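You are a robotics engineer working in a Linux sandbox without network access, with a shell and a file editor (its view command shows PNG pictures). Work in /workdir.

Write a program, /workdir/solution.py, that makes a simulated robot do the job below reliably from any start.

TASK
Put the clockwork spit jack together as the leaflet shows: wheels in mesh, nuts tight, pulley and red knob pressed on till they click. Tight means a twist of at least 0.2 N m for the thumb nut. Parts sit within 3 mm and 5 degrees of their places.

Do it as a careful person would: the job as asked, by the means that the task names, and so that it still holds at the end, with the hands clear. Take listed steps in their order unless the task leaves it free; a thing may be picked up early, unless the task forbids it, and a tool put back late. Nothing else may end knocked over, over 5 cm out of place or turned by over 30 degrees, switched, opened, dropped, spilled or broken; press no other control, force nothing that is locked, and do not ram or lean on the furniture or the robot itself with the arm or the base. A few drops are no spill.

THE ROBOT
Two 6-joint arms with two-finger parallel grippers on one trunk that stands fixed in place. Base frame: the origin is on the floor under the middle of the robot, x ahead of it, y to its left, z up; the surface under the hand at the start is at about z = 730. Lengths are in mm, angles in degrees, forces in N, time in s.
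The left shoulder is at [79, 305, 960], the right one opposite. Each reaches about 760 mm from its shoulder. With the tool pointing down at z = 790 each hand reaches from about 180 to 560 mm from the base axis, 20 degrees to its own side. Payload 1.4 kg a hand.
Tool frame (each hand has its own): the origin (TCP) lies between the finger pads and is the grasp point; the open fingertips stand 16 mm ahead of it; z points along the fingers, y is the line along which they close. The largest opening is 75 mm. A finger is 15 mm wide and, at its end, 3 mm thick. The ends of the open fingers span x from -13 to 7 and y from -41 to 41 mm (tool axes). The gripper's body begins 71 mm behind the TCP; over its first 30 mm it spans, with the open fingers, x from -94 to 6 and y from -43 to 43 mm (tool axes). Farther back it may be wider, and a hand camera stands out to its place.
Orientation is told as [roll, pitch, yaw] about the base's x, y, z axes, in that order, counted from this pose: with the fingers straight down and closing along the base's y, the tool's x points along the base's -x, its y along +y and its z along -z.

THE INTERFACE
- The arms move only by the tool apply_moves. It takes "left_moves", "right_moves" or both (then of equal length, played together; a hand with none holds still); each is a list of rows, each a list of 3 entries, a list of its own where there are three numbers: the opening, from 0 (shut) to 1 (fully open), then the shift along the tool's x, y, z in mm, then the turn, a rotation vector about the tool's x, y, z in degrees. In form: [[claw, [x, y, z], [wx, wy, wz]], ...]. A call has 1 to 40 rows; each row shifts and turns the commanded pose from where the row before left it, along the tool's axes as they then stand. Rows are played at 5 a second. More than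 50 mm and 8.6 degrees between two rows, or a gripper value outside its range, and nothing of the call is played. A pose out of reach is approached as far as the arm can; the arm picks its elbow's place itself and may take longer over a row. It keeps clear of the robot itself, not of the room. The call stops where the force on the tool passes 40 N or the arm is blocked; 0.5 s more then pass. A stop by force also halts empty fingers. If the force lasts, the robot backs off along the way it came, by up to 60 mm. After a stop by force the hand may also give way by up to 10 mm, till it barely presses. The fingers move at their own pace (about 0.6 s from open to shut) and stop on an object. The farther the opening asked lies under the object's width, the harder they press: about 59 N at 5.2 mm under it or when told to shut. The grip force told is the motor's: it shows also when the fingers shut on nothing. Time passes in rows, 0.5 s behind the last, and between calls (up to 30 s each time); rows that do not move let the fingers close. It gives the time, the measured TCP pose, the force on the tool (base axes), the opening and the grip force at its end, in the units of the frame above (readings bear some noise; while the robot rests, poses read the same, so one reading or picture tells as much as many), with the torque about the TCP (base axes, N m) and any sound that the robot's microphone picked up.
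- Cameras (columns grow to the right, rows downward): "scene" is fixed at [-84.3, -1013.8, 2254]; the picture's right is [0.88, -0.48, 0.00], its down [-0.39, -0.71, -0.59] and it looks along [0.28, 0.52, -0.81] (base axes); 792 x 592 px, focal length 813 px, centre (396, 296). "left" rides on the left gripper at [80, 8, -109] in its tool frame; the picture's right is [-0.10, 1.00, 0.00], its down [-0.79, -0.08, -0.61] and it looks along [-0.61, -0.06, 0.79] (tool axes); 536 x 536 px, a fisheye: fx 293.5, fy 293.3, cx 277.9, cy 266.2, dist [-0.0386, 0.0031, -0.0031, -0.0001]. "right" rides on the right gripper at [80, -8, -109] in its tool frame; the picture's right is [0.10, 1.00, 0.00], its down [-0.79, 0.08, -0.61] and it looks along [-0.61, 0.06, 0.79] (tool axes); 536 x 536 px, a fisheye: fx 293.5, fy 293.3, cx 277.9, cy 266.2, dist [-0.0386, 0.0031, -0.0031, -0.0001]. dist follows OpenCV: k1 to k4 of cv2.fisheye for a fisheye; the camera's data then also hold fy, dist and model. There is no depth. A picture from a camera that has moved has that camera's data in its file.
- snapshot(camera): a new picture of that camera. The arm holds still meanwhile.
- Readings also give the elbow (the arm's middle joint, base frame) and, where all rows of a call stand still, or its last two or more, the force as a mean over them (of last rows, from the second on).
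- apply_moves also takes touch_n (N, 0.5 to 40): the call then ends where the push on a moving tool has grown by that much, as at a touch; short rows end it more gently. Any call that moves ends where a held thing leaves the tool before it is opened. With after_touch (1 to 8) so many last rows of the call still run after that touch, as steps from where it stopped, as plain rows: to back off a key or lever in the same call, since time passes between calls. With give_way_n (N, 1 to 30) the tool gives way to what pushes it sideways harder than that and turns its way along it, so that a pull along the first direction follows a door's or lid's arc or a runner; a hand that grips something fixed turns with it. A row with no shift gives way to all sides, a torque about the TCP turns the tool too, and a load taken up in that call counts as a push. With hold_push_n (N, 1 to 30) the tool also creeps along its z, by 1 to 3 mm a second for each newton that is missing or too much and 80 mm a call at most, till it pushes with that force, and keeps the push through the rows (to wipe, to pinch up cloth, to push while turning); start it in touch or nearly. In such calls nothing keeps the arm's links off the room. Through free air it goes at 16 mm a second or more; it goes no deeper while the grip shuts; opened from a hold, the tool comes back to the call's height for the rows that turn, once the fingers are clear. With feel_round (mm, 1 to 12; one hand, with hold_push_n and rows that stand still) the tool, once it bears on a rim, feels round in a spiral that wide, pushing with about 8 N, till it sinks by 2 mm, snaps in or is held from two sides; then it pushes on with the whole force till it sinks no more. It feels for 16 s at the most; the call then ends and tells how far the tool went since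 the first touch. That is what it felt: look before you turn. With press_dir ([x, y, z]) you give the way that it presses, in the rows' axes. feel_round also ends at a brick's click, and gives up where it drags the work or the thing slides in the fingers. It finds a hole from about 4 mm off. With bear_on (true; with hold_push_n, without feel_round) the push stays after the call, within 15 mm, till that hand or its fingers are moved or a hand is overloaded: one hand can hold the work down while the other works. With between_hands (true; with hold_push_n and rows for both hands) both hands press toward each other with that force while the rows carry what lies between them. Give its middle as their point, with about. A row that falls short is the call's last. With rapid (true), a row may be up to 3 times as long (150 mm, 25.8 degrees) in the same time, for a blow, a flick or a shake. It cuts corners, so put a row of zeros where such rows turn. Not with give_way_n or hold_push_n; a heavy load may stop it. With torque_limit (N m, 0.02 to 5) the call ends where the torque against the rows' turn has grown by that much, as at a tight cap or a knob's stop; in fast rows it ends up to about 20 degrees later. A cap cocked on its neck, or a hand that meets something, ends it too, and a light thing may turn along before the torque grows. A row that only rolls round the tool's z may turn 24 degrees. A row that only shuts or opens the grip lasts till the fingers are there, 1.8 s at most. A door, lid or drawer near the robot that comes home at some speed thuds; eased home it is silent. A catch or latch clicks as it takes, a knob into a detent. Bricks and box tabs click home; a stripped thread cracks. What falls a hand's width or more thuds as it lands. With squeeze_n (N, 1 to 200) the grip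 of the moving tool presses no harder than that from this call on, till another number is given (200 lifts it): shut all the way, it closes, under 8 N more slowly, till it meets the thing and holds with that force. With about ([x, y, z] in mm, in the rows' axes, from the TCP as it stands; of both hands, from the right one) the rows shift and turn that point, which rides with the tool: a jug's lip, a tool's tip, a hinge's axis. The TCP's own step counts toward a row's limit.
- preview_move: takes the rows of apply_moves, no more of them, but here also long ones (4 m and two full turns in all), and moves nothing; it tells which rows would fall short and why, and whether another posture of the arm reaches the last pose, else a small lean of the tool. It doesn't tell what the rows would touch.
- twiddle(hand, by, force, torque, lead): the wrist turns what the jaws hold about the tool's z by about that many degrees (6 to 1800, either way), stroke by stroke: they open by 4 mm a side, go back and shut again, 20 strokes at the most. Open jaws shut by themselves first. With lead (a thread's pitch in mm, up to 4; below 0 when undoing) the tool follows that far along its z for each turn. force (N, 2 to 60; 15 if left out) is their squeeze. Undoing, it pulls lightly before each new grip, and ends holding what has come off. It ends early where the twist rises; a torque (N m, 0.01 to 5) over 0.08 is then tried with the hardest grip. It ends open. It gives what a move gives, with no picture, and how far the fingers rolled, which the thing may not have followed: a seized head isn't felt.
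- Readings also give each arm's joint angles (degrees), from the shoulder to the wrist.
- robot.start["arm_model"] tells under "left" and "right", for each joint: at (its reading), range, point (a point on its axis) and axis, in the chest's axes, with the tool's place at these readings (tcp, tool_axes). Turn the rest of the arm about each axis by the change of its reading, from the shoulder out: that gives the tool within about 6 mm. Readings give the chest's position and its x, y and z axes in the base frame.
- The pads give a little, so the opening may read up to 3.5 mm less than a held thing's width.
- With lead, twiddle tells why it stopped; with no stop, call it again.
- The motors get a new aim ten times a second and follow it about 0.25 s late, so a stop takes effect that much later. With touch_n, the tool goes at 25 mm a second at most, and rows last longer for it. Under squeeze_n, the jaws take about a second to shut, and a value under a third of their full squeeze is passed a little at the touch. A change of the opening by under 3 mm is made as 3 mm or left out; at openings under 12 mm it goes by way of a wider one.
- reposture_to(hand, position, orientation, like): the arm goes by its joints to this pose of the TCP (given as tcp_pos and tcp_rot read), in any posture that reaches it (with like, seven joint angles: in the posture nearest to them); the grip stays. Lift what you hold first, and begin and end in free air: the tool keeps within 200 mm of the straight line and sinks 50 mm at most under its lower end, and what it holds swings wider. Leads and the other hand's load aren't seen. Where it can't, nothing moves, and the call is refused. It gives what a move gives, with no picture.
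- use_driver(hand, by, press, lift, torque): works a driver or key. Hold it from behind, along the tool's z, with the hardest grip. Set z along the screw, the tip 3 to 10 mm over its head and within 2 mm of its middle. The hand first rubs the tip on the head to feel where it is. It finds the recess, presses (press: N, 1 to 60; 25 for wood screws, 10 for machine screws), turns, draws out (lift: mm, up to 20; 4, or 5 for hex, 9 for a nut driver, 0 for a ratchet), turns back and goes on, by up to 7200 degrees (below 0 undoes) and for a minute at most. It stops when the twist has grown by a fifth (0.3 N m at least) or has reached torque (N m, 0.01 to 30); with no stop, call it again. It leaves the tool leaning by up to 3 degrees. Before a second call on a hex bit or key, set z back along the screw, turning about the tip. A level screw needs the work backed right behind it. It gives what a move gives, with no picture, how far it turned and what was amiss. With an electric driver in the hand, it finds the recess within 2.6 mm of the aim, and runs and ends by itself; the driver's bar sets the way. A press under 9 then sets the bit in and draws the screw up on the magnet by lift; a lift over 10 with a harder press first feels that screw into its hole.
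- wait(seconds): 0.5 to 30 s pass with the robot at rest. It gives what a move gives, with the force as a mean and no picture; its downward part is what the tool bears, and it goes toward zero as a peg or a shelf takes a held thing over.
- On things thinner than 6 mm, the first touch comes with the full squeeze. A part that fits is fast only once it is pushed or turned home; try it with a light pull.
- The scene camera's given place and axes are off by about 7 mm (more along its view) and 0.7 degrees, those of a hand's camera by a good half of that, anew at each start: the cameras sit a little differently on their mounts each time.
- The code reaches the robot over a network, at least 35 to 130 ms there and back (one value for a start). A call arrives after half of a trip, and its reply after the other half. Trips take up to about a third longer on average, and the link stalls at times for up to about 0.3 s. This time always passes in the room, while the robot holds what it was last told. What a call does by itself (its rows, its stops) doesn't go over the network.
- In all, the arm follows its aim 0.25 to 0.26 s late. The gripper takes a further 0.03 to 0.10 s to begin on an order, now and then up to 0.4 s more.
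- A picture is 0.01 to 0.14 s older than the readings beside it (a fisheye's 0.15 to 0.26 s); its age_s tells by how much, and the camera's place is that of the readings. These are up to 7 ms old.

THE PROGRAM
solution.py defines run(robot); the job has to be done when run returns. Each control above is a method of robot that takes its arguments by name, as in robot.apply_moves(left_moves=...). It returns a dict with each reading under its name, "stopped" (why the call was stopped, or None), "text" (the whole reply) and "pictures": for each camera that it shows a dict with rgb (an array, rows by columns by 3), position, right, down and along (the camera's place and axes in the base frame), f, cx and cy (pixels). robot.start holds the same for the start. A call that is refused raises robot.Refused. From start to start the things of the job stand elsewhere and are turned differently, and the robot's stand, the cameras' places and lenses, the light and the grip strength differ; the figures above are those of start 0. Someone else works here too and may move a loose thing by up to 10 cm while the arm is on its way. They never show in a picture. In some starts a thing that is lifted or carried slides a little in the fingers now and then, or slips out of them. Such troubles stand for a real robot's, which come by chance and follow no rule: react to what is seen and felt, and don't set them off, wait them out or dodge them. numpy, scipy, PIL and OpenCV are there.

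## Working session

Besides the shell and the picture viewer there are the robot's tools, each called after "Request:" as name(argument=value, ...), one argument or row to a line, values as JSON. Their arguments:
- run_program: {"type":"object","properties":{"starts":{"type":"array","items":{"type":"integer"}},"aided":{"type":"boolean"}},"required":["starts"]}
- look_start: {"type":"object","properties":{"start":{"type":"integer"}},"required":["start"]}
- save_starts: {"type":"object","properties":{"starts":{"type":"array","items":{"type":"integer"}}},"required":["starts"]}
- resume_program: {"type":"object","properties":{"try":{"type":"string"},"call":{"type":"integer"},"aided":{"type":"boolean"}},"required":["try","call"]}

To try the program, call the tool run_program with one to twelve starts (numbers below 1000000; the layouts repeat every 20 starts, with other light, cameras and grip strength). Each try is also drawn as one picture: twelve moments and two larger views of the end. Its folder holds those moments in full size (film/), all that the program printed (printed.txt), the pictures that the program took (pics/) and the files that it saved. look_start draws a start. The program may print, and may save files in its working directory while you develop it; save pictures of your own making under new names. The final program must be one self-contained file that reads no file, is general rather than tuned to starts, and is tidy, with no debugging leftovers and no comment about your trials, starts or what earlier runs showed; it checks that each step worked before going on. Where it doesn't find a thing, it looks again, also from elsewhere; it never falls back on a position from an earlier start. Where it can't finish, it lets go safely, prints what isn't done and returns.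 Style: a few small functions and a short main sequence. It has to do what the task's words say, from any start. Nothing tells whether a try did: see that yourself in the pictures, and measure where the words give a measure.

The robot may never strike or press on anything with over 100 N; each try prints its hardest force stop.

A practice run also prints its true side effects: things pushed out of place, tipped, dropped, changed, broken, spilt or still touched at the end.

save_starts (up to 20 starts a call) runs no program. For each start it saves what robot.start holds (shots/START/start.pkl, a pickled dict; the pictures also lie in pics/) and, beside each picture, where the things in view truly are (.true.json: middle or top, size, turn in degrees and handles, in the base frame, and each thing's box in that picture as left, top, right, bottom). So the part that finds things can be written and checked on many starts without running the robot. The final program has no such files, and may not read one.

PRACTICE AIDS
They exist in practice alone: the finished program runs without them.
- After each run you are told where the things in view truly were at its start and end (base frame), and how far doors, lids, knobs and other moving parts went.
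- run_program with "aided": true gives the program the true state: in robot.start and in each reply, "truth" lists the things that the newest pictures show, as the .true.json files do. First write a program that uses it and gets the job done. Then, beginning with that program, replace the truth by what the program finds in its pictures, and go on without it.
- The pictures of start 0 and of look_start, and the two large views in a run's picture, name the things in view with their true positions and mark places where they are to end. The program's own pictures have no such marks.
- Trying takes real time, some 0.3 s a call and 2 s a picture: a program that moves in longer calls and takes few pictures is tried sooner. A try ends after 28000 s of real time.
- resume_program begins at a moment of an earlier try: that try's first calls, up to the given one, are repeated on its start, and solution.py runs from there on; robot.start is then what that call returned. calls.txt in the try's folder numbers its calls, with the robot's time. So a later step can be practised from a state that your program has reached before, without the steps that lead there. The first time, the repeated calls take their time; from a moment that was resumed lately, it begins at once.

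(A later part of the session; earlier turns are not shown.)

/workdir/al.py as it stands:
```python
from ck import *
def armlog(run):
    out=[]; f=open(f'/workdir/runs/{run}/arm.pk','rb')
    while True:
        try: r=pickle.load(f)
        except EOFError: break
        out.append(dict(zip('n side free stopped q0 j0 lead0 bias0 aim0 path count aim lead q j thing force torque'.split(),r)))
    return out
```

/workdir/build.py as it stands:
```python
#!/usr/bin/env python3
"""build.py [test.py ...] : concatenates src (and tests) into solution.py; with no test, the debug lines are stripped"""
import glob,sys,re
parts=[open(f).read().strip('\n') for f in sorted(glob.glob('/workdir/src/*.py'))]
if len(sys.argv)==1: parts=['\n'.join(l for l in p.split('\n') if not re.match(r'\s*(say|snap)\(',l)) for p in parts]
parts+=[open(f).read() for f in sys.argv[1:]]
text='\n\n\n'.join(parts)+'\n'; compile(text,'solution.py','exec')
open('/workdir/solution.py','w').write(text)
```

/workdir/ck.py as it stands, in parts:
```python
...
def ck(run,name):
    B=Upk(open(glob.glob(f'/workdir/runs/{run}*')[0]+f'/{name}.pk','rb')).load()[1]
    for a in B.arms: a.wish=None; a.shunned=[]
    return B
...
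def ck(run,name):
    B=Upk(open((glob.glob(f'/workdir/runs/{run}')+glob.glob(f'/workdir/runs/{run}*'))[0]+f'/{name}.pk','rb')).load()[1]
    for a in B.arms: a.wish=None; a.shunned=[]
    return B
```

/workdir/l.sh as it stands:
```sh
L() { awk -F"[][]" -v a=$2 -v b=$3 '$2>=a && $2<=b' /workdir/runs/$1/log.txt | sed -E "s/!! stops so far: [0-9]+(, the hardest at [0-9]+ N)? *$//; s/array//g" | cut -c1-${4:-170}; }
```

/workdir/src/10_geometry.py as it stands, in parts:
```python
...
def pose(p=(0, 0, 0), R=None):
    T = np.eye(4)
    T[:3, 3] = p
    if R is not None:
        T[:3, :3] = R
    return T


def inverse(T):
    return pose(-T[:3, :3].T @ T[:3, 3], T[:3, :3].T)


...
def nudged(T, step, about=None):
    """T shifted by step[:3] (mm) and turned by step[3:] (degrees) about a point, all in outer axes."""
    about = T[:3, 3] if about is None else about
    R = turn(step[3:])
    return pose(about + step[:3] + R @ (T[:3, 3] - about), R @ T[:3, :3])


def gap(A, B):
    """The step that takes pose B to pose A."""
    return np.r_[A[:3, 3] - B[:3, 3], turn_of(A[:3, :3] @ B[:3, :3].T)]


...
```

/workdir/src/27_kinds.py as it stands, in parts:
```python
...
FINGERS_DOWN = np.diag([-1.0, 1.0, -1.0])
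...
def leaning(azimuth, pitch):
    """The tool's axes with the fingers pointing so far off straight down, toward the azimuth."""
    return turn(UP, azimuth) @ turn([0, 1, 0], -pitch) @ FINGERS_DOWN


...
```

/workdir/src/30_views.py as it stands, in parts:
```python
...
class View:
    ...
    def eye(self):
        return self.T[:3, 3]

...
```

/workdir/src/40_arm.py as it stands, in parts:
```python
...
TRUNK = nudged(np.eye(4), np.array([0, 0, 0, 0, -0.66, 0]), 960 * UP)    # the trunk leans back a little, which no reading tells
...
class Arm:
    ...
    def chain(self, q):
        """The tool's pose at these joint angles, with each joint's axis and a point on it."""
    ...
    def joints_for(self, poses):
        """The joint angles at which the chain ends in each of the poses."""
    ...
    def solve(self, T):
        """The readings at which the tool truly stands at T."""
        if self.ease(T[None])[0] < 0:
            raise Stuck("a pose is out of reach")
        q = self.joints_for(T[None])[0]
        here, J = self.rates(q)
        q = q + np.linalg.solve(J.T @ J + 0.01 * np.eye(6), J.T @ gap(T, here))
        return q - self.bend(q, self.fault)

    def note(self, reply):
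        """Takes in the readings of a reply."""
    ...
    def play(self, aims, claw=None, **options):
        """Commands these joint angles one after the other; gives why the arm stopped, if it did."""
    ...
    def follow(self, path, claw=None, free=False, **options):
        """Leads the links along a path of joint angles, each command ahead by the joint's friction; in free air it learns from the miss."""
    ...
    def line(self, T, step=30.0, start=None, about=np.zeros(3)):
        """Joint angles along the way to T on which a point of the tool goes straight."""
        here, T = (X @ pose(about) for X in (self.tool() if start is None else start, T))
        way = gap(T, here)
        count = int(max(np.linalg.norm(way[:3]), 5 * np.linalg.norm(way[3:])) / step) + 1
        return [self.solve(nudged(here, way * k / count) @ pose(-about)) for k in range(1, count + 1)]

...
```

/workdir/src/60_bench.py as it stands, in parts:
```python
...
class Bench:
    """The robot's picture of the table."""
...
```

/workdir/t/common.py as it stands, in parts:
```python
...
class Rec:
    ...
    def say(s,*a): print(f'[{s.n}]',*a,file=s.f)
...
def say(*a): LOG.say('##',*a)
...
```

Request:
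resume_program(
  try="034_start7",
  call=102,
  aided=true,
)

```text
start 7: the program ran to its end; ended at 398 s after 13 calls; force stops 0; side effects: spit jack base is still touched; picture: runs/036_start7/film.png
truly, at the start (base frame, mm): jack frame middle [641.0, -74.0, 790.0], turned 88.0 degrees; spring barrel middle [673.0, 123.0, 769.0], turned -6.0 degrees; large wheel middle [483.0, 195.0, 777.0], turned 94.0 degrees; small wheel middle [650.0, 276.0, 769.0], turned 128.0 degrees; fan fly middle [470.0, 340.0, 769.0], turned 171.0 degrees; steel pillar middle [646.0, 216.0, 770.0], turned -46.0 degrees; steel pillar middle [572.0, 290.0, 770.0], turned 47.0 degrees; steel pillar middle [466.0, 3.0, 770.0], turned 78.0 degrees; brass bridge middle [625.0, -407.0, 776.0], turned -90.0 degrees; ratchet middle [521.0, 292.0, 746.0], turned 101.0 degrees; steel pawl middle [485.0, -44.0, 746.0], turned 125.0 degrees; winding key middle [544.0, -152.0, 763.0], turned 94.0 degrees; bronze bell middle [476.0, -118.0, 757.0], turned -41.0 degrees; thumb nut middle [445.0, -274.0, 743.0], turned -87.0 degrees; thumb nut middle [539.0, -42.0, 749.0], turned -178.0 degrees; thumb nut middle [478.0, -220.0, 749.0], turned 28.0 degrees
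truly, at the end (base frame, mm): jack frame middle [636.0, -74.0, 790.0], turned 111.0 degrees; spring barrel middle [673.0, 123.0, 769.0], turned -6.0 degrees; large wheel middle [483.0, 195.0, 777.0], turned 94.0 degrees; small wheel middle [649.0, 276.0, 769.0], turned 128.0 degrees; fan fly middle [470.0, 340.0, 769.0], turned 171.0 degrees; steel pillar middle [646.0, 215.0, 770.0], turned -46.0 degrees; steel pillar middle [572.0, 290.0, 770.0], turned 47.0 degrees; steel pillar middle [465.0, 3.0, 770.0], turned 78.0 degrees; brass bridge middle [625.0, -407.0, 776.0], turned -90.0 degrees; ratchet middle [521.0, 292.0, 746.0], turned 101.0 degrees; steel pawl middle [485.0, -44.0, 746.0], turned 125.0 degrees; winding key middle [540.0, -152.0, 763.0], turned 88.0 degrees; bronze bell middle [475.0, -118.0, 757.0], turned -41.0 degrees; thumb nut middle [445.0, -274.0, 743.0], turned -87.0 degrees; thumb nut middle [539.0, -42.0, 749.0], turned -178.0 degrees; thumb nut middle [478.0, -220.0, 749.0], turned 28.0 degrees
```

```bash
cd /workdir; cut -c1-250 runs/036_start7/log.txt | sed 's/the commanded pose is now the measured one//'
```

```text
[92] r 14  [600.9, -89.0, 804.5] F [-2.0, -1.4, -7.8] M [0.4, -0.11, 0.02] w 5.5 55.1 !! stopped in row 14 (right hand): the arm was blocked; 
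[92] ## lift 70 stopped in row 14 (right hand): the arm was blocked;  [ 69.4  16.8 177.1   9.2 -26.1  -2.8] [ -0.4 -10.4  -6.2 -11.    3.6   0.1] [-28.4  -7.   11.5  -2.    8.6   0.7]
[93] r 11  [627.5, -86.5, 795.6] F [-1.5, 0.5, -3.7] M [0.22, 0.05, 0.04] w 5.5 54.8 !! stopped in row 11 (right hand): the arm was blocked; 
[94] r 6  [626.6, -84.1, 795.4] F [-4.5, -4.2, -3.4] M [0.34, 0.02, 0.11] w 5.9 54.9 
[95] r 11  [595.6, -88.3, 803.7] F [-4.6, -4.5, -10.5] M [0.76, -0.55, -0.11] w 6.2 56.8 !! stopped in row 11 (right hand): the arm was blocked; 
[95] ## lift 50 stopped in row 11 (right hand): the arm was blocked;  [ 74.1  27.6 158.6  10.5 -23.8  -3.4] [ -0.1  -5.9 -11.5  -7.8   3.1   2. ] [-32.2  -9.6  10.5  -2.7   6.1   1.1]
[96] r 10  [619.3, -84.2, 796.0] F [-1.3, -0.8, -4.7] M [0.25, 0.06, 0.13] w 5.5 55.6 !! stopped in row 10 (right hand): the arm was blocked; 
[97] r 6  [624.2, -83.4, 795.4] F [-9.5, -5.1, -4.1] M [0.33, -0.04, 0.1] w 5.5 54.6 
[98] r 8  [602.9, -94.0, 800.3] F [-2.3, -2.0, -5.5] M [0.44, -0.06, 0.04] w 5.9 55.2 !! stopped in row 8 (right hand): the arm was blocked; 
[98] ## lift 35 stopped in row 8 (right hand): the arm was blocked;  [ 73.7  22.7 147.    8.9 -21.6  -3.3] [ -0.4  -4.2 -13.   -5.6   2.8   1.6] [-26.3 -11.6   6.6  -1.7   3.7   0.3]
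[99] r 9  [622.4, -85.8, 794.7] F [-1.3, -1.4, -7.1] M [0.25, 0.01, 0.06] w 5.1 55.2 !! stopped in row 9 (right hand): the arm was blocked; 
[100] r 6  [623.6, -83.6, 794.3] F [-7.0, -4.5, -5.9] M [0.34, -0.05, 0.09] w 5.5 55.1 
[101] r 11  [604.4, -93.5, 822.9] F [-4.4, -2.0, -13.6] M [-0.14, -0.08, 0.0] w 5.5 54.9 !! stopped in row 11 (right hand): the arm was blocked; 
[101] ## lift stopped in row 11 (right hand): the arm was blocked;  [ 68.   27.3 139.    9.6 -20.9  -2.5] [ -0.   -3.3 -13.   -5.9   2.    1.8] [-24.2 -12.   29.1  -1.8   3.2   0.4]
[102] r 13  [595.5, -95.8, 880.6] F [1.3, 0.5, -14.4] M [-0.17, 0.0, -0.02] w 5.5 55.3 !! stopped in row 13 (right hand): the arm was blocked; 
[102] ## up 10 stopped in row 13 (right hand): the arm was blocked;  [ 66.   24.  138.    9.4 -21.2  -2.9] [ -0.1   1.7 -22.7  -1.5   2.3   1.9] [-32.8 -13.9  87.4  -2.3   5.4   0.7]
[103] r 21  [627.8, -81.8, 795.7] F [-0.5, -2.3, -6.4] M [0.51, 0.09, 0.07] w 5.9 54.9 !! stopped in row 21 (right hand): the arm was blocked; 
[104] r 6  [630.7, -82.0, 792.6] F [0.1, 0.9, -1.2] M [-0.05, 0.04, -0.05] w 5.9 55.5 !! stopped in row 6 (right hand): the arm was blocked; 
```

```bash
cd /workdir; cat > _s.py <<'EOF'
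from al import *
np.set_printoptions(precision=2)
from scipy.optimize import least_squares
for s in (4,7,11,10,12,15):
    run=f'034_start{s}'; B=ck(run,'s0'); A={a.side:a for a in B.arms}; L=armlog(run)
    stops=[(int(l[1:l.index(']')]),l.split()[1]) for l in open(f'runs/{run}/log.txt') if '!!' in l and ('stopped' in l or 'out of reach' in l)]
    for side,a in A.items():
        cuts=[0]+[n for n,sd in stops if sd==side[0]]+[9999]
        for lo,hi in zip(cuts,cuts[1:]):
            R=[r for r in L if r['side']==side and lo<r['n']<hi and r['free'] and r['count']>8 and r['thing'] not in('frame','bridge','spring barrel')]
            if len(R)<6: continue
            def res(x,full=False):
                W=nudged(np.eye(4),x,np.array([400,0,850.])); C=np.array([W@a.chain(r['aim'])[0] for r in R]); C0=np.array([a.chain(r['aim'])[0] for r in R])
                d=a.joints_for(C)-a.joints_for(C0)
                e=np.array([r['aim']-r['lead']-r['j'] for r in R])+d
                return e if full else np.r_[e.ravel(),x*[.02,.02,.02,.1,.1,.1]]
            x=least_squares(res,np.zeros(6),loss='soft_l1',f_scale=.5).x
            print(s,side[0],lo,hi,len(R),'W',x.round(1),'rms0',np.sqrt((res(0*x,1)**2).mean(0)),'rms',np.sqrt((res(x,1)**2).mean(0)))
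EOF
python3 _s.py
```

```text
4 l 0 9999 140 W [ 2.8 -0.1 -2.8 -0.5  0.9  0.6] rms0 [0.46 1.56 1.85 0.95 0.7  0.43] rms [0.26 0.73 1.02 0.54 0.3  0.23]
4 r 0 106 21 W [-0.9  0.2 -0.   0.   0.   0. ] rms0 [0.14 0.39 0.7  0.39 0.17 0.21] rms [0.13 0.29 0.31 0.34 0.17 0.2 ]
4 r 106 744 80 W [ 5.8  5.8 11.2  2.8 -2.2  0.4] rms0 [0.52 2.23 1.25 2.56 2.78 0.68] rms [0.17 0.26 0.45 0.44 0.19 0.15]
4 r 744 9999 61 W [ 1.   0.3  0.1  0.2  0.  -0. ] rms0 [0.13 0.51 0.72 0.53 0.21 0.2 ] rms [0.12 0.33 0.52 0.43 0.18 0.2 ]
7 l 0 671 41 W [ 0.3  1.2 -3.1 -0.   0.2 -0. ] rms0 [0.25 0.65 0.84 0.56 0.25 0.27] rms [0.22 0.52 0.66 0.44 0.22 0.21]
7 l 671 754 10 W [ 0.5 -2.2 -0.4  0.  -0.3  0.3] rms0 [0.46 0.37 0.31 0.39 0.2  0.72] rms [0.15 0.35 0.31 0.14 0.08 0.21]
7 l 754 9999 7 W [-0.   1.   0.7 -0.   0.2  0.7] rms0 [0.41 0.51 0.48 0.34 0.15 0.62] rms [0.22 0.19 0.15 0.14 0.13 0.18]
7 r 0 103 21 W [ 1.3 -1.1 -0.5 -0.   0.1 -0. ] rms0 [0.19 0.56 0.74 0.54 0.18 0.19] rms [0.16 0.41 0.49 0.37 0.18 0.19]
7 r 103 605 45 W [11.9  5.8  4.5  0.2 -3.7 -0.7] rms0 [0.42 2.65 3.58 3.63 1.76 1.1 ] rms [0.18 0.44 0.47 0.35 0.24 0.26]
7 r 607 893 20 W [ 3.1 -5.  -5.2 -1.7  1.  -0.8] rms0 [0.54 2.42 3.61 2.56 1.28 0.45] rms [0.22 1.11 1.77 1.1  0.33 0.25]
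7 r 910 1397 37 W [-6.9 -4.6  0.7 -1.   2.2  0.2] rms0 [0.22 0.69 1.59 2.45 0.81 0.36] rms [0.18 0.51 0.81 0.49 0.23 0.28]
11 l 0 9999 177 W [ 0.6 -0.3 -2.8  0.2  0.9  0.2] rms0 [0.22 1.56 2.11 1.47 0.42 0.32] rms [0.18 0.72 1.12 0.68 0.23 0.23]
11 r 0 108 21 W [ 0.1 -0.5 -0.3  0.   0.   0.2] rms0 [0.12 0.49 0.75 0.49 0.15 0.18] rms [0.13 0.34 0.52 0.36 0.13 0.27]
11 r 108 396 27 W [12.6  2.8 15.7  2.1 -3.1 -0.3] rms0 [0.67 1.47 1.12 1.8  1.91 0.4 ] rms [0.22 0.5  0.56 0.41 0.19 0.24]
11 r 415 9999 146 W [-5.1 -4.8 11.1  1.6 -1.8 -0. ] rms0 [1.51 3.85 5.7  3.58 1.95 1.56] rms [0.22 0.37 0.62 0.46 0.19 0.29]
10 l 0 438 55 W [-1.6 -1.1 -1.   0.2  0.  -0.1] rms0 [0.4  0.52 0.61 0.46 0.22 0.23] rms [0.26 0.43 0.53 0.42 0.19 0.17]
10 l 438 9999 15 W [ 1.6  0.7 -0.9  0.3 -0.1  0.8] rms0 [0.38 0.8  1.11 0.7  0.31 0.84] rms [0.24 0.26 0.25 0.25 0.2  0.18]
10 r 0 557 51 W [-1.   1.4 -1.4  0.1  0.4 -0.1] rms0 [0.16 0.45 0.8  0.46 0.4  0.19] rms [0.15 0.3  0.5  0.35 0.26 0.23]
10 r 557 624 8 W [ 0.6  1.  -1.  -0.3  0.2  0.6] rms0 [0.29 0.65 0.97 0.7  0.19 0.58] rms [0.14 0.25 0.16 0.22 0.14 0.2 ]
10 r 779 829 6 W [-1.2 -1.4 -4.1 -0.5  0.6  0.4] rms0 [0.15 0.54 0.28 0.38 0.11 0.6 ] rms [0.08 0.14 0.28 0.24 0.11 0.17]
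10 r 829 9999 26 W [ 0.3 -0.2  0.1 -0.1  0.1  0.4] rms0 [0.18 0.54 1.04 0.66 0.13 0.34] rms [0.15 0.29 0.38 0.34 0.11 0.2 ]
12 l 0 111 21 W [ 0.  -0.4 -1.4  0.   0.1  0. ] rms0 [0.21 0.35 0.4  0.33 0.13 0.23] rms [0.2  0.29 0.38 0.27 0.13 0.21]
12 l 111 489 44 W [-1.   0.4 -3.1  0.1 -0.1 -0.1] rms0 [0.19 0.34 0.64 0.77 0.25 0.19] rms [0.17 0.31 0.39 0.43 0.21 0.16]
12 l 489 621 17 W [-1.3 -2.6  1.7  0.1 -0.4 -0.3] rms0 [0.61 0.34 0.18 0.2  0.35 0.3 ] rms [0.23 0.25 0.18 0.16 0.18 0.21]
12 l 621 798 34 W [-0.6 -1.6 -1.8 -0.2  0.2 -0.1] rms0 [0.26 0.47 0.44 0.47 0.26 0.29] rms [0.19 0.35 0.42 0.34 0.19 0.26]
12 l 798 841 9 W [ 0.4  0.7 -1.2  0.1 -0.   0.1] rms0 [0.22 0.22 0.25 0.24 0.23 0.19] rms [0.21 0.2  0.22 0.19 0.18 0.2 ]
12 l 841 949 16 W [-0.6  2.1 -0.7  0.   0.2  0.4] rms0 [0.19 0.25 0.51 0.27 0.16 0.34] rms [0.13 0.17 0.24 0.22 0.12 0.19]
12 l 949 9999 6 W [-3.2  2.  -2.3  0.1  0.2  0.4] rms0 [0.36 0.71 1.47 0.92 0.15 0.33] rms [0.2  0.18 0.18 0.3  0.09 0.34]
12 r 0 9999 74 W [-5.5  4.3  0.9  0.2  0.3  0.5] rms0 [0.83 0.44 0.7  0.47 0.44 0.37] rms [0.46 0.4  0.63 0.38 0.31 0.27]
15 l 0 503 61 W [ 0.1 -1.1 -1.1  0.2 -0.1  0.1] rms0 [0.33 0.66 0.88 0.51 0.3  0.36] rms [0.22 0.67 0.78 0.54 0.26 0.22]
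15 l 503 9999 19 W [ 0.2  0.8 -4.2  0.3  0.3  0.2] rms0 [0.18 0.55 0.32 0.33 0.24 0.29] rms [0.16 0.28 0.28 0.29 0.16 0.17]
15 r 0 621 47 W [-0.5  1.8 -2.3 -0.1  0.3 -0. ] rms0 [0.24 0.77 0.9  0.48 0.35 0.2 ] rms [0.22 0.46 0.62 0.4  0.24 0.23]
15 r 621 773 24 W [-0.5  3.3 -2.6 -0.   0.6  0.8] rms0 [0.2  0.92 0.97 0.52 0.39 0.74] rms [0.15 0.19 0.18 0.21 0.16 0.2 ]
15 r 773 9999 11 W [-0.7  1.9  0.3 -0.   0.3  1.1] rms0 [0.54 0.96 1.68 0.99 0.33 1.04] rms [0.16 0.24 0.43 0.32 0.18 0.34]
```

```bash
cd /workdir; cat > t/x.py <<'EOF'
def run(robot):
    R=Rec(robot); B=Bench(R); a=B.arms[1]; rng=np.random.default_rng(0)
    def resync():
        T=inverse(TRUNK)@a.chain(a.aim)[0]; like=np.insert(a.q,2,0.0)
        e=Rotation.from_matrix(T[:3,:3]@FINGERS_DOWN).as_euler('xyz',degrees=True)
        r=R.reposture_to(hand=a.side,position=T[:3,3].tolist(),orientation=e.tolist(),like=like.tolist()); a.note(r)
        say('resync',r['clock'],a.aim-a.q,r['text'][:600].replace('\n',' | '))
    def tour():
        M=[]
        for p,az,pi in (([400,-200,900],0,10),([320,0,880],40,0),([550,-300,860],-20,30),([350,-400,900],-50,0),([450,-100,900],20,20)):
            T=pose(p,leaning(az,pi)); path=a.line(T); a.follow(path+path[-1:]); M.append(path[-1]-a.joints)
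        say('tour',LOG.clock,np.round(M,2).tolist())
    tour(); resync(); tour()
    R.apply_moves(right_moves=[[1,[10,-8,5],[2,-2,1]]]); tour(); resync(); tour()
    R.apply_moves(right_moves=[[1,[2,-1,1],[0.3,-0.3,0.2]]]); resync(); tour()
    for k in range(6):
        a.play([a.aim+rng.normal(0,1,6) for _ in range(38)]+[a.aim]*2)
    tour(); resync(); tour()
EOF
python3 build.py t/common.py t/x.py
```

```text
(no output)
```

Request:
run_program(
  starts=[7],
  aided=true,
)

```text
start 7: the program ran to its end; ended at 152 s after 47 calls; force stops 0; side effects: none; picture: runs/037_start7/film.png
truly, at the start (base frame, mm): jack frame middle [641.0, -74.0, 790.0], turned 88.0 degrees; spring barrel middle [673.0, 123.0, 769.0], turned -6.0 degrees; large wheel middle [483.0, 195.0, 777.0], turned 94.0 degrees; small wheel middle [650.0, 276.0, 769.0], turned 128.0 degrees; fan fly middle [470.0, 340.0, 769.0], turned 171.0 degrees; steel pillar middle [646.0, 216.0, 770.0], turned -46.0 degrees; steel pillar middle [572.0, 290.0, 770.0], turned 47.0 degrees; steel pillar middle [466.0, 3.0, 770.0], turned 78.0 degrees; brass bridge middle [625.0, -407.0, 776.0], turned -90.0 degrees; ratchet middle [521.0, 292.0, 746.0], turned 101.0 degrees; steel pawl middle [485.0, -44.0, 746.0], turned 125.0 degrees; winding key middle [544.0, -152.0, 763.0], turned 94.0 degrees; bronze bell middle [476.0, -118.0, 757.0], turned -41.0 degrees; thumb nut middle [445.0, -274.0, 743.0], turned -87.0 degrees; thumb nut middle [539.0, -42.0, 749.0], turned -178.0 degrees; thumb nut middle [478.0, -220.0, 749.0], turned 28.0 degrees
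truly, at the end (base frame, mm): jack frame middle [641.0, -74.0, 790.0], turned 88.0 degrees; spring barrel middle [673.0, 123.0, 769.0], turned -6.0 degrees; large wheel middle [483.0, 195.0, 777.0], turned 94.0 degrees; small wheel middle [650.0, 276.0, 769.0], turned 128.0 degrees; fan fly middle [470.0, 340.0, 769.0], turned 171.0 degrees; steel pillar middle [646.0, 216.0, 770.0], turned -46.0 degrees; steel pillar middle [572.0, 290.0, 770.0], turned 47.0 degrees; steel pillar middle [466.0, 3.0, 770.0], turned 78.0 degrees; brass bridge middle [625.0, -407.0, 776.0], turned -90.0 degrees; ratchet middle [521.0, 292.0, 746.0], turned 101.0 degrees; steel pawl middle [485.0, -44.0, 746.0], turned 125.0 degrees; winding key middle [544.0, -152.0, 763.0], turned 94.0 degrees; bronze bell middle [476.0, -118.0, 757.0], turned -41.0 degrees; thumb nut middle [445.0, -274.0, 743.0], turned -87.0 degrees; thumb nut middle [539.0, -42.0, 749.0], turned -178.0 degrees; thumb nut middle [478.0, -220.0, 749.0], turned 28.0 degrees
```

```bash
cd /workdir; grep "##" runs/037_start7/log.txt | cut -c1-520
```

```text
[5] ## tour 13.6 [[-0.07, -0.34, -0.38, 0.06, 0.07, -0.28], [-0.27, -0.05, -0.21, 0.18, -0.03, -0.11], [0.14, -0.29, -0.01, -0.26, -0.12, 0.09], [0.15, -0.14, 0.31, -0.36, -0.03, 0.21], [0.13, -0.28, -0.33, 0.34, -0.14, -0.05]]
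[6] ## resync 14.5 [ 0.3  0.7 -0.7 -0.1  0.2 -0.5] clock: 14.5 | left_tcp_pos: [289.3, 420.6, 963.4] | left_tcp_rot: [0.7, 0.4, 0.2] | left_wrist_force: [0.0, 0.3, -0.1] | left_torque: [0.0, -0.05, -0.01] | left_gripper_width: 74.9 | left_gripper_force: 0.1 | left_joint angles: [-23.4, 6.0, 0.0, 102.1, 71.9, 90.8, -23.2] | left_elbow: [104.1, 319.0, 1223.1] | right_tcp_pos: [451.7, -97.4, 897.6] | right_tcp_rot: [0.2, -20.3, 20.1] | right_wrist_force: [-2.8, -1.5, -0.4] | right_torque: [0.01, 0.02, -0.01] | right_g
[11] ## tour 27.9 [[0.04, 0.24, -0.1, 0.03, -0.21, -0.2], [-0.27, 0.05, -0.7, 0.28, 0.05, -0.06], [0.06, -0.19, -0.37, 0.02, 0.05, 0.01], [0.29, 0.29, -0.05, -0.24, 0.02, 0.33], [-0.27, -0.31, -0.03, 0.13, -0.31, -0.14]]
[17] ## tour 42.6 [[1.07, 3.26, -6.37, 5.36, -1.21, -0.48], [-0.39, 1.84, -7.02, 5.94, -2.06, -1.72], [1.37, 3.69, -7.68, 6.06, -0.94, 0.07], [2.6, 3.92, -6.61, 5.11, 0.49, 0.85], [0.12, 2.8, -7.11, 5.54, -2.31, -0.84]]
[18] ## resync 43.5 [ 0.3  0.5 -0.3  0.2 -0.3 -0.4] clock: 43.5 | left_tcp_pos: [289.3, 420.6, 963.3] | left_tcp_rot: [0.7, 0.4, 0.2] | left_wrist_force: [0.0, 0.6, 0.0] | left_torque: [0.03, -0.04, 0.02] | left_gripper_width: 74.9 | left_gripper_force: 0.0 | left_joint angles: [-23.4, 6.0, 0.0, 102.1, 71.9, 90.8, -23.2] | left_elbow: [104.1, 319.0, 1223.1] | right_tcp_pos: [451.6, -99.2, 897.7] | right_tcp_rot: [-0.5, -20.0, 20.2] | right_wrist_force: [-3.7, -2.2, -0.9] | right_torque: [0.03, -0.02, -0.03] | right
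[23] ## tour 57.0 [[0.08, 0.28, -0.74, 0.5, 0.19, 0.16], [-0.15, 0.15, -1.05, 0.77, -0.02, -0.0], [0.15, 0.09, -0.39, -0.18, -0.03, -0.03], [0.12, 0.04, 0.39, -0.23, 0.06, 0.34], [-0.14, -0.58, 0.4, -0.15, -0.31, -0.13]]
[25] ## resync 58.7 [ 0.3  0.4 -0.7  0.2  0.2 -0.5] clock: 58.7 | left_tcp_pos: [289.3, 420.6, 963.3] | left_tcp_rot: [0.7, 0.4, 0.2] | left_wrist_force: [-1.1, -0.5, 0.1] | left_torque: [-0.01, -0.01, 0.02] | left_gripper_width: 74.9 | left_gripper_force: 0.0 | left_joint angles: [-23.4, 6.0, 0.0, 102.1, 71.9, 90.8, -23.2] | left_elbow: [104.1, 319.0, 1223.1] | right_tcp_pos: [452.6, -96.7, 895.6] | right_tcp_rot: [0.1, -20.4, 20.1] | right_wrist_force: [-3.5, -2.1, -2.5] | right_torque: [0.03, -0.05, -0.01] | rig
[30] ## tour 72.1 [[0.21, 0.27, -0.32, 0.01, 0.2, 0.12], [-0.28, -0.17, -0.39, 0.39, -0.06, -0.27], [0.09, -0.38, -0.24, 0.34, -0.08, -0.04], [-0.02, 0.09, 0.13, -0.28, 0.1, 0.32], [-0.22, -0.09, -0.36, 0.0, -0.29, -0.17]]
[41] ## tour 137.5 [[-0.03, 0.35, -0.34, 0.08, 0.12, 0.06], [-0.43, -0.13, -0.21, 0.03, 0.06, -0.04], [0.29, -0.2, -0.21, -0.18, 0.17, 0.21], [-0.01, 0.2, -0.21, 0.11, 0.09, 0.13], [-0.02, -0.83, 0.67, 0.24, -0.21, 0.18]]
[42] ## resync 138.3 [ 0.3  0.2  0.2 -0.2  0.2 -0.2] clock: 138.3 | left_tcp_pos: [289.3, 420.6, 963.3] | left_tcp_rot: [0.7, 0.4, 0.3] | left_wrist_force: [0.0, -0.3, 0.2] | left_torque: [-0.01, -0.03, 0.01] | left_gripper_width: 74.9 | left_gripper_force: 0.0 | left_joint angles: [-23.4, 6.1, 0.0, 102.1, 71.9, 90.8, -23.2] | left_elbow: [104.1, 319.0, 1223.1] | right_tcp_pos: [454.8, -96.0, 898.0] | right_tcp_rot: [0.0, -20.6, 20.4] | right_wrist_force: [-0.9, -1.1, 0.8] | right_torque: [0.05, 0.0, -0.01] | right
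[47] ## tour 151.8 [[-0.19, 0.08, 0.23, -0.26, 0.07, -0.22], [-0.12, -0.18, -0.32, 0.1, 0.05, 0.07], [0.11, -0.6, 0.33, -0.19, -0.15, 0.0], [0.19, 0.04, 0.02, 0.03, -0.1, 0.32], [-0.06, -0.64, 0.68, 0.01, -0.18, -0.13]]
```

```bash
cd /workdir; cat > _s.py <<'EOF'
from al import *
np.set_printoptions(precision=1)
for s,side in ((12,'right'),(4,'left')):
    run=f'034_start{s}'; B=ck(run,'s0'); a=B.arms[side=='right']; L=[r for r in armlog(run) if r['side']==side and r['free'] and r['count']>8]
    out=[]
    for r in L[:75]:
        W=a.chain(r['j'])[0]@inverse(a.chain(r['aim']-r['lead'])[0]); P=pose([400,0,850]); g=gap(W@P,P)
        out.append(f"{r['n']}{'*' if r['thing'] else ''}:{g[0]:.0f},{g[1]:.0f},{g[2]:.0f}|{g[3]:.1f},{g[4]:.1f},{g[5]:.1f}")
    print(s,side,'  '.join(out))
EOF
python3 _s.py; grep -h "joints allow" -r runs/034_start12/*.txt | head -3; head -c 600 runs/034_start12/calls.txt
```

```text
12 right 1:-2,1,3|-0.0,-0.3,0.2  7:-4,-2,-3|-0.2,0.7,-0.0  11:0,1,1|-0.1,-0.3,0.2  27:-1,2,-3|-0.1,0.0,-0.0  29:-2,1,-1|-0.1,0.1,0.1  31:-2,-1,-2|-0.5,0.3,-0.3  33:-4,-3,-6|-0.6,0.8,-0.1  35:-4,-1,-1|-0.4,0.4,0.1  37:-0,2,-0|-0.0,0.1,0.2  39:-3,-0,-1|-0.4,0.5,-0.3  41:2,1,-1|0.0,-0.3,-0.2  43:-1,1,-1|-0.3,0.2,-0.0  45:-2,-0,-1|-0.2,0.4,-0.1  47:1,2,0|0.0,-0.0,-0.2  49:-4,-1,-0|-0.3,0.6,-0.1  51:-1,1,-1|-0.1,0.1,0.3  53:0,2,0|0.1,0.2,-0.1  55:-1,0,4|0.2,0.1,0.1  57:-2,-0,-1|0.1,0.5,-0.0  59:2,-2,-4|-0.4,-0.3,-0.1  61:1,2,2|0.1,-0.1,0.0  64:1,-0,-1|-0.2,-0.1,-0.2  92:-2,0,-3|-0.4,0.3,-0.2  94:-0,2,-1|-0.2,0.2,-0.2  96:1,1,-0|-0.1,-0.2,-0.0  98:1,1,-1|-0.1,-0.0,-0.1  101:2,-1,1|-0.4,-0.2,-0.2  247:-7,3,2|0.0,0.6,0.6  249:-6,4,-0|0.1,0.8,1.0  251:-3,4,-0|0.1,0.4,0.4  253:-6,4,0|0.3,0.7,0.5  256:-4,5,3|0.2,0.3,0.5  365:-6,3,2|0.5,0.7,0.9  377*:-8,3,-10|-0.7,1.5,0.6  395:-5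,4,2|0.2,0.5,0.3  503:-7,6,0|0.6,0.6,0.5  514*:-6,4,-0|0.1,0.4,0.6  534:-11,6,1|0.1,0.4,1.0  635:-7,7,2|0.3,0.2,1.0  637:-8,7,1|0.6,0.3,0.8  639:-6,6,3|0.2,0.0,0.7  641:-8,7,2|0.5,0.5,0.6  643:-7,8,1|0.4,0.2,0.9  645:-9,6,2|0.1,0.3,0.6  647:-7,8,-0|0.3,0.4,0.9  649:-7,5,0|0.1,0.5,0.5  652:-12,1,-14|-1.2,1.6,0.6  654:-7,4,-0|0.2,0.5,0.8  656:-7,8,3|0.8,0.5,0.4  658:-6,7,1|0.4,0.1,0.6  660:-8,6,4|0.5,0.1,1.0  662:-8,7,-1|0.5,0.5,0.8  664:-6,7,4|0.5,-0.1,0.6  666:-7,4,-1|0.3,0.5,0.6  668:-6,9,7|0.8,-0.3,0.7  671:-7,5,1|0.4,0.4,0.6  673:-7,6,3|0.4,0.2,0.7  675:-9,6,1|0.6,0.4,0.7  677:-8,6,4|0.7,0.3,0.7  679:-5,7,2|0.3,0.1,0.6  681:-8,7,1|0.1,0.0,0.9  725:-8,7,1|0.3,0.3,0.9  727:-8,6,-0|-0.1,0.6,0.8  729:-6,5,2|0.2,0.0,0.4  731:-9,6,2|0.3,0.2,0.6  734:-8,6,2|0.0,0.0,0.9  1029:-12,9,3|0.8,0.6,1.1  1042*:-13,6,1|-0.2,1.0,1.2  1065:-10,6,2|0.5,0.8,1.3  1079*:-13,6,-1|-0.3,1.2,1.2  1095:-11,12,2|0.5,0.6,0.8  1106*:-10,6,3|0.5,0.5,0.8  1123:-10,9,-0|0.3,0.6,0.8  1137*:-13,11,5|0.7,0.7,1.5  1159:-14,9,5|0.4,0.2,1.5
4 left 2:2,-2,-2|-0.0,0.1,0.2  6:0,2,-1|0.4,-0.2,-0.0  13:1,-0,-1|-0.4,0.1,-0.2  15:-1,3,-1|0.2,0.6,-0.1  17:1,-1,1|0.0,-0.5,0.3  19:-0,1,-2|-0.0,0.0,0.2  21:-3,-1,-2|-0.0,0.4,-0.1  23:3,-1,1|-0.7,-0.5,-0.0  26:2,1,0|0.1,-0.3,0.4  67:-3,1,-2|0.0,0.6,-0.1  70:2,1,-1|0.0,-0.0,0.4  72:1,0,-1|-0.0,0.1,0.4  74:1,1,-1|-0.1,0.2,0.2  76:2,1,-1|-0.0,0.1,0.3  78:0,-0,-2|-0.2,0.0,-0.1  80:-1,-1,-1|0.0,0.1,0.0  82:-0,-2,0|-0.5,0.1,0.1  84:0,-0,-2|-0.3,0.4,0.2  86:1,0,-0|0.0,0.2,0.2  91:-2,-1,1|-0.2,0.5,-0.1  94:3,1,1|-0.0,-0.2,0.3  120:3,1,-4|0.2,0.9,0.5  123:3,-0,-1|-0.5,0.6,0.4  125:3,-4,-4|-0.6,1.0,0.3  127:3,1,-3|0.0,0.9,0.5  129:1,0,-10|-0.1,1.8,0.5  144*:-3,5,-10|0.7,2.0,0.6  160:2,-1,-3|-0.3,1.0,0.5  171*:0,-0,-6|-0.0,1.4,0.2  186:3,-0,-5|-0.3,1.4,0.8  198*:1,-2,-5|-0.1,1.4,0.4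  218:2,1,-1|-0.7,1.1,0.4  220:6,1,-3|-0.4,0.5,0.8  222:1,-2,-1|-0.6,0.9,0.4  224:3,-1,-1|-0.7,1.1,0.6  227:1,0,-1|-0.6,0.9,0.4  238*:2,-2,-6|-0.1,1.4,0.6  247:2,0,-1|-0.4,0.9,0.6  483:1,-1,-3|-0.5,1.2,0.3  485:0,-1,-1|-0.6,0.8,0.6  487:1,1,-2|-0.2,1.2,0.9  489:2,1,-2|-0.3,1.3,0.8  491:5,-1,-2|-0.7,0.3,0.6  493:0,0,-1|-0.4,1.1,0.5  495:-1,1,-5|-0.4,1.8,0.4  497:1,0,-3|-0.3,1.1,0.7  499:-0,-0,-2|-0.4,1.1,0.3  501:3,0,-1|-0.5,1.0,1.0  503:1,-2,-1|-0.4,1.0,0.7  505:1,1,-5|-0.0,1.4,0.6  507:4,-0,0|-0.6,0.9,0.8  509:-0,-1,-1|-0.4,1.1,0.6  512:-1,1,-3|-0.2,0.9,0.3  514:3,-3,-2|-0.5,1.0,0.8  516:4,0,-3|-0.5,0.6,0.5  518:2,-1,-5|-0.3,1.6,0.8  521:5,0,-1|-0.2,0.7,0.9  567:0,-0,-4|-0.3,1.3,0.5  569:3,-2,-2|-0.5,0.9,0.6  571:0,-1,-3|-0.2,1.2,0.9  573:1,1,-3|-0.2,1.3,0.5  575:4,-1,-3|-0.5,0.6,0.8  577:1,-0,-5|-0.4,0.9,0.5  579:1,-1,-2|-0.8,1.0,0.6  581:2,0,-4|-0.5,1.3,0.6  583:1,-0,-2|-0.5,1.2,0.6  585:3,1,-2|-0.5,1.0,0.9  587:-1,-0,-3|-0.3,1.2,0.5  589:0,1,-4|-0.5,1.4,0.6  591:1,-0,-2|-0.6,0.7,0.6  593:-1,0,-3|-0.4,1.2,0.6  596:1,0,-5|-0.2,1.1,0.6  598:1,-1,-2|-0.6,0.9,0.5  600:0,-0,-3|-0.6,1.1,0.6  602:2,-0,-6|-0.3,1.2,0.7
1 6.6 s apply_moves
2 13.6 s apply_moves
3 13.6 s snapshot
4 14.8 s apply_moves
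5 14.8 s snapshot
6 21.8 s apply_moves
7 28.3 s apply_moves
8 28.4 s snapshot
9 29.6 s apply_moves
10 29.6 s snapshot
11 36.5 s apply_moves
12 42.7 s apply_moves
13 42.7 s snapshot
14 47.0 s apply_moves
15 47.0 s snapshot
16 52.9 s apply_moves
17 52.9 s snapshot
18 61.0 s apply_moves
19 61.0 s snapshot
20 69.7 s apply_moves
21 71.4 s apply_moves
22 71.5 s snapshot
23 75.9 s apply_moves
24 76.0 s snapshot
25 84.0 s apply_moves
26 92.6 s apply_moves
27 93.8 s apply_moves
28 93.8 s snapshot
29 99.3 s apply_moves
30 99
```

```bash
cd /workdir; . ./l.sh; L 034_start4 216 440 200 | grep "##" | cut -c1-190
```

```text
[216] ## jack 0.55 [-0.7 -0.7  0.1 -0.3  0.1  0.1]
[216] ## height small wheel 1 [(0.46, 0.9), (0.47, 1.7), (0.2, 5.1), (0.2, 8.6), (0.13, 11.4)] [-0.2  0.3  1.7 -0.5  0.3 -0.3]
[216] ## ===== s3 clock 593.0 cpu 92 MB 350 00:28
[225] ## inspect fly 99 ((0.9238448025967669, 3.6672396215999523), 83)
[225] ## plan fly 83 cost 3.8 13.1 79
[228] ## approach fly left 91 [-0.7  2.2 -0.4  0.8 -0.9  0.7] 12.4 [-5.3  9.1 22.8] [ 0.4 -0.8 -0.5]
[232] ## at [0.9 0.6 1.6] [ 0.1 -0.6 -0.2 -0.1  0.2 -0.3]
[235] ## in hand (48, ([-0.9,  0.6,  0. ,  0.8,  0.1, -1.5])) (32, ([-3.6,  0.7, -7.7,  0.6, -8.4, -1.2])) 
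[235] ## next False 12.3 0
[235] ## route [11.  4.] -1.1
[239] ## in hand (36, ([ 0.1,  0.3,  0.3,  1.1,  0.2, -0.8])) (39, ([-0.1,  0.3,  0.6,  1.1,  0.1, -0.9])) 
[241] ## down [ 2.6 -1.8 -0.2 -0.6 -0.3  0.3] [-1.3  0.1  2.1]
[245] ## plan fly 0 cost 1.4 0.3 1
[250] ## approach fly right 90 [ 0.   1.3  0.1  0.  -0.   3.6] 42.4 [-0.  -1.3 50.8] [ 0.   0.2 -1. ]
[259] ## at [-3.9 -3.8 -7. ] [ 0.2  1.5 -1.5  1.5 -0.2  0.7]
[262] ## in hand (72, ([-1. ,  0.9, -0.6, -0.7, -0.2,  0.7])) (60, ([-1.5,  1. , -0.4, -0.7, -0.7,  0.7])) 
[262] ## next True 0.5 0
[262] ## next True 0.5 0
[264] ## in hand (65, ([-0.4,  0.4, -0.2, -0.4, -0.5,  0.1])) (67, ([-0.3,  0.4, -0.9, -0.4, -0.9,  0.2])) 
[264] ## jack 0.59 [-1.4  3.   0.6 -0.1 -0.2  0.5]
[269] ## tap [0. 0.] 0.0 [11.9 11.5 -5.3] [-1.7 -2.7 -0.2] 0.03
[273] ## tap [-1.   1.5] -4.4 [ 5.8  9.5 -5.4] [1.4 2.  1. ] 0.0
[278] ## tap [-1.   1.5] -5.1 [11.9 13.6 -7.5] [-1.7 -1.3  1.9] 0.0
[283] ## tap [-1.5  2. ] -5.5 [11.1 14.7 -7.2] [-2.1 -1.2  2.6] 0.0
[287] ## tap [-1.5  2. ] -5.8 [ 6.5  9.5 -7.2] [ 0.7 -0.8  1.8] 0.0
[291] ## tap [-1.5  2. ] -5.9 [ 5.5  9.5 -7.1] [ 0.4 -0.1  1.9] 0.0
[295] ## tap [-1.5  2. ] -6.0 [ 5.5  9.5 -7.3] [-1.1 -0.7  1.5] 0.0
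[299] ## tap [-1.5  2. ] -6.0 [ 6.3  9.8 -7.2] [1.  0.4 1. ] 0.0
[303] ## tap [-1.5  2. ] -6.0 [ 5.3 10.3 -7. ] [0.9 0.1 1.7] 0.0
[307] ## tap [-1.5  2. ] -6.0 [ 5.9  9.2 -7.1] [ 0.2 -0.9 -0.2] 0.0
[311] ## tap [-1.5  2. ] -6.0 [ 5.6  8.6 -7.1] [-1.3 -0.1  0.9] 0.0
[315] ## tap [-1.5  2. ] -6.0 [ 2.3  6.6 -0.5] [-2.5 -0.8  7.2] 0.0
[319] ## tap [-1.5  2. ] -6.0 [ 5.7  9.8 -7.3] [-1.1 -0.1  1.9] 0.0
[323] ## tap [-1.5  2. ] -6.0 [ 4.9 10.7 -7. ] [0.9 0.1 2.1] 0.0
[327] ## tap [-1.5  2. ] -6.0 [ 5.2  9.3 -7.4] [ 0.3 -0.4  1.9] 0.0
[327] ## TROUBLE the fly doesn't find its peg
[328] ## next False 0.3 0
[331] ## in hand (123, ([ 0.1, -0.6, -0.1,  0.6,  0.1, -0.2])) (138, ([-0.7, -0.5,  2.2,  0.6,  1. , -0.2])) 
[334] ## down [20.2 24.8 10.5  2.7 -2.   0.5] [-4.2 -1.4 -0.5]
[345] ## inspect fly 109 ((10.785223489568054, 0.9017392839913249), 0)
[345] ## plan fly 0 cost 1.7 1.0 1
[347] ## approach fly right 186 [-1.5  0.2 -0.1 -0.  -0.  -0.1] 42.4 [-0.  -2.4 55.6] [ 0.   0.3 -0.9]
[356] ## at [-1.2 -1.5 -1.8] [-0.1  1.   0.5  1.4  1.5  0. ]
[359] ## in hand (136, ([ 0.3,  0.4, -0.1, -0. ,  0. ,  0.3])) (137, ([ 0.3,  0.4, -0.2, -0. , -0. ,  0.3])) 
[359] ## next True 1.0 0
[359] ## next True 1.0 0
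[362] ## in hand (73, ([-0. ,  0.2, -0. , -0.1, -0.1,  0.1])) (72, ([ 0.1,  0.2, -0.2, -0.1, -0.1,  0.2])) 
[362] ## jack 0.64 [ 1.  -0.9  0.4  0.2 -0.1 -0.4]
[367] ## tap [0. 0.] 0.0 [ 9.3 10.5 -7.4] [-1.4 -0.7 -0.7] 0.79
[372] ## tap [2.5 3. ] -2.4 [ 13.1  13.  -10.2] [-1.6 -0.3 -0.1] 1.69
[377] ## tap [0.  0.5] -2.1 [ 9.2 10.9 -8. ] [-2.3 -1.7  0.3] 0.07
[382] ## tap [0. 3.] -5.4 [10.2 13.  -8.1] [-1.6 -1.7  2.6] 0.0
[387] ## tap [0. 3.] -5.9 [ 9.8 12.3 -8.1] [-1.1 -2.8  2.9] 0.0
[392] ## tap [0. 3.] -6.0 [ 8.9 11.8 -8.4] [-2.5 -2.2  2.5] 0.0
[397] ## tap [0. 3.] -6.0 [11.7 14.1 -8.4] [-1.6 -1.5  2.3] 0.0
[402] ## tap [0. 3.] -6.0 [10.6 15.9 -8.4] [-2.6 -1.6  2.5] 0.0
[407] ## tap [0. 3.] -6.0 [10.5 17.  -8.3] [-1.8 -2.7  2.8] 0.0
[412] ## tap [0. 3.] -6.0 [13.7 16.4 -8.2] [-2.1 -2.1  0.9] 0.0
[417] ## tap [0. 3.] -6.0 [ 13.7  15.  -13.1] [-1.4 -1.7  0.6] 16.86
[418] ## slide 0 [0. 0.] 21 [17.2 17.6 23.3] [ 1.3 -1.2 -0. ] [-1.2  0.5  1.2]
[419] ## slide 0 [0. 0.] 9 [20.2 19.  10.7] [ 1.1 -1.4  0. ] [-0.9 -0.7  0. ]
[420] ## slide 0 [0. 0.] -4 [22.6 22.2 -0.9] [ 1.5 -1.4  0.3] [-2.4 -0.6  2.7]
[420] ## end [22.6 22.2 -0.9  1.5 -1.4  0.3]
[424] ## jack 0.57 [-1.1  0.5 -0.   0.1 -0.   0.2]
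[424] ## height fly 1 [(0.05, 0.2), (0.1, 3.3), (0.08, 6.2), (0.09, 9.2), (0.14, 11.9)] [-0.1 -0.1 11.9  0.1 -0.   0.3]
[433] ## jack 0.61 [-3.5  3.  -0.4  0.1  0.1  0.4]
[433] ## jack 0.57 [-0.8  0.  -2.2 -0.2  0.3  0.1]
[433] ## jack 0.65 [-1.  -0.5 -1.2 -0.1  0.   0.1]
[433] ## jack 0.57 [-0.3 -0.8 -0.6 -0.1  0.   0.1]
[433] ## height fly 4 [(0.06, 0.1), (0.09, 4.9), (0.1, 5.9), (0.07, 9.2), (0.09, 11.4)] [ 0.2  0.   5.9  0.2 -0.1 -2.1]
[433] ## TROUBLE the fly isn't on its peg
```

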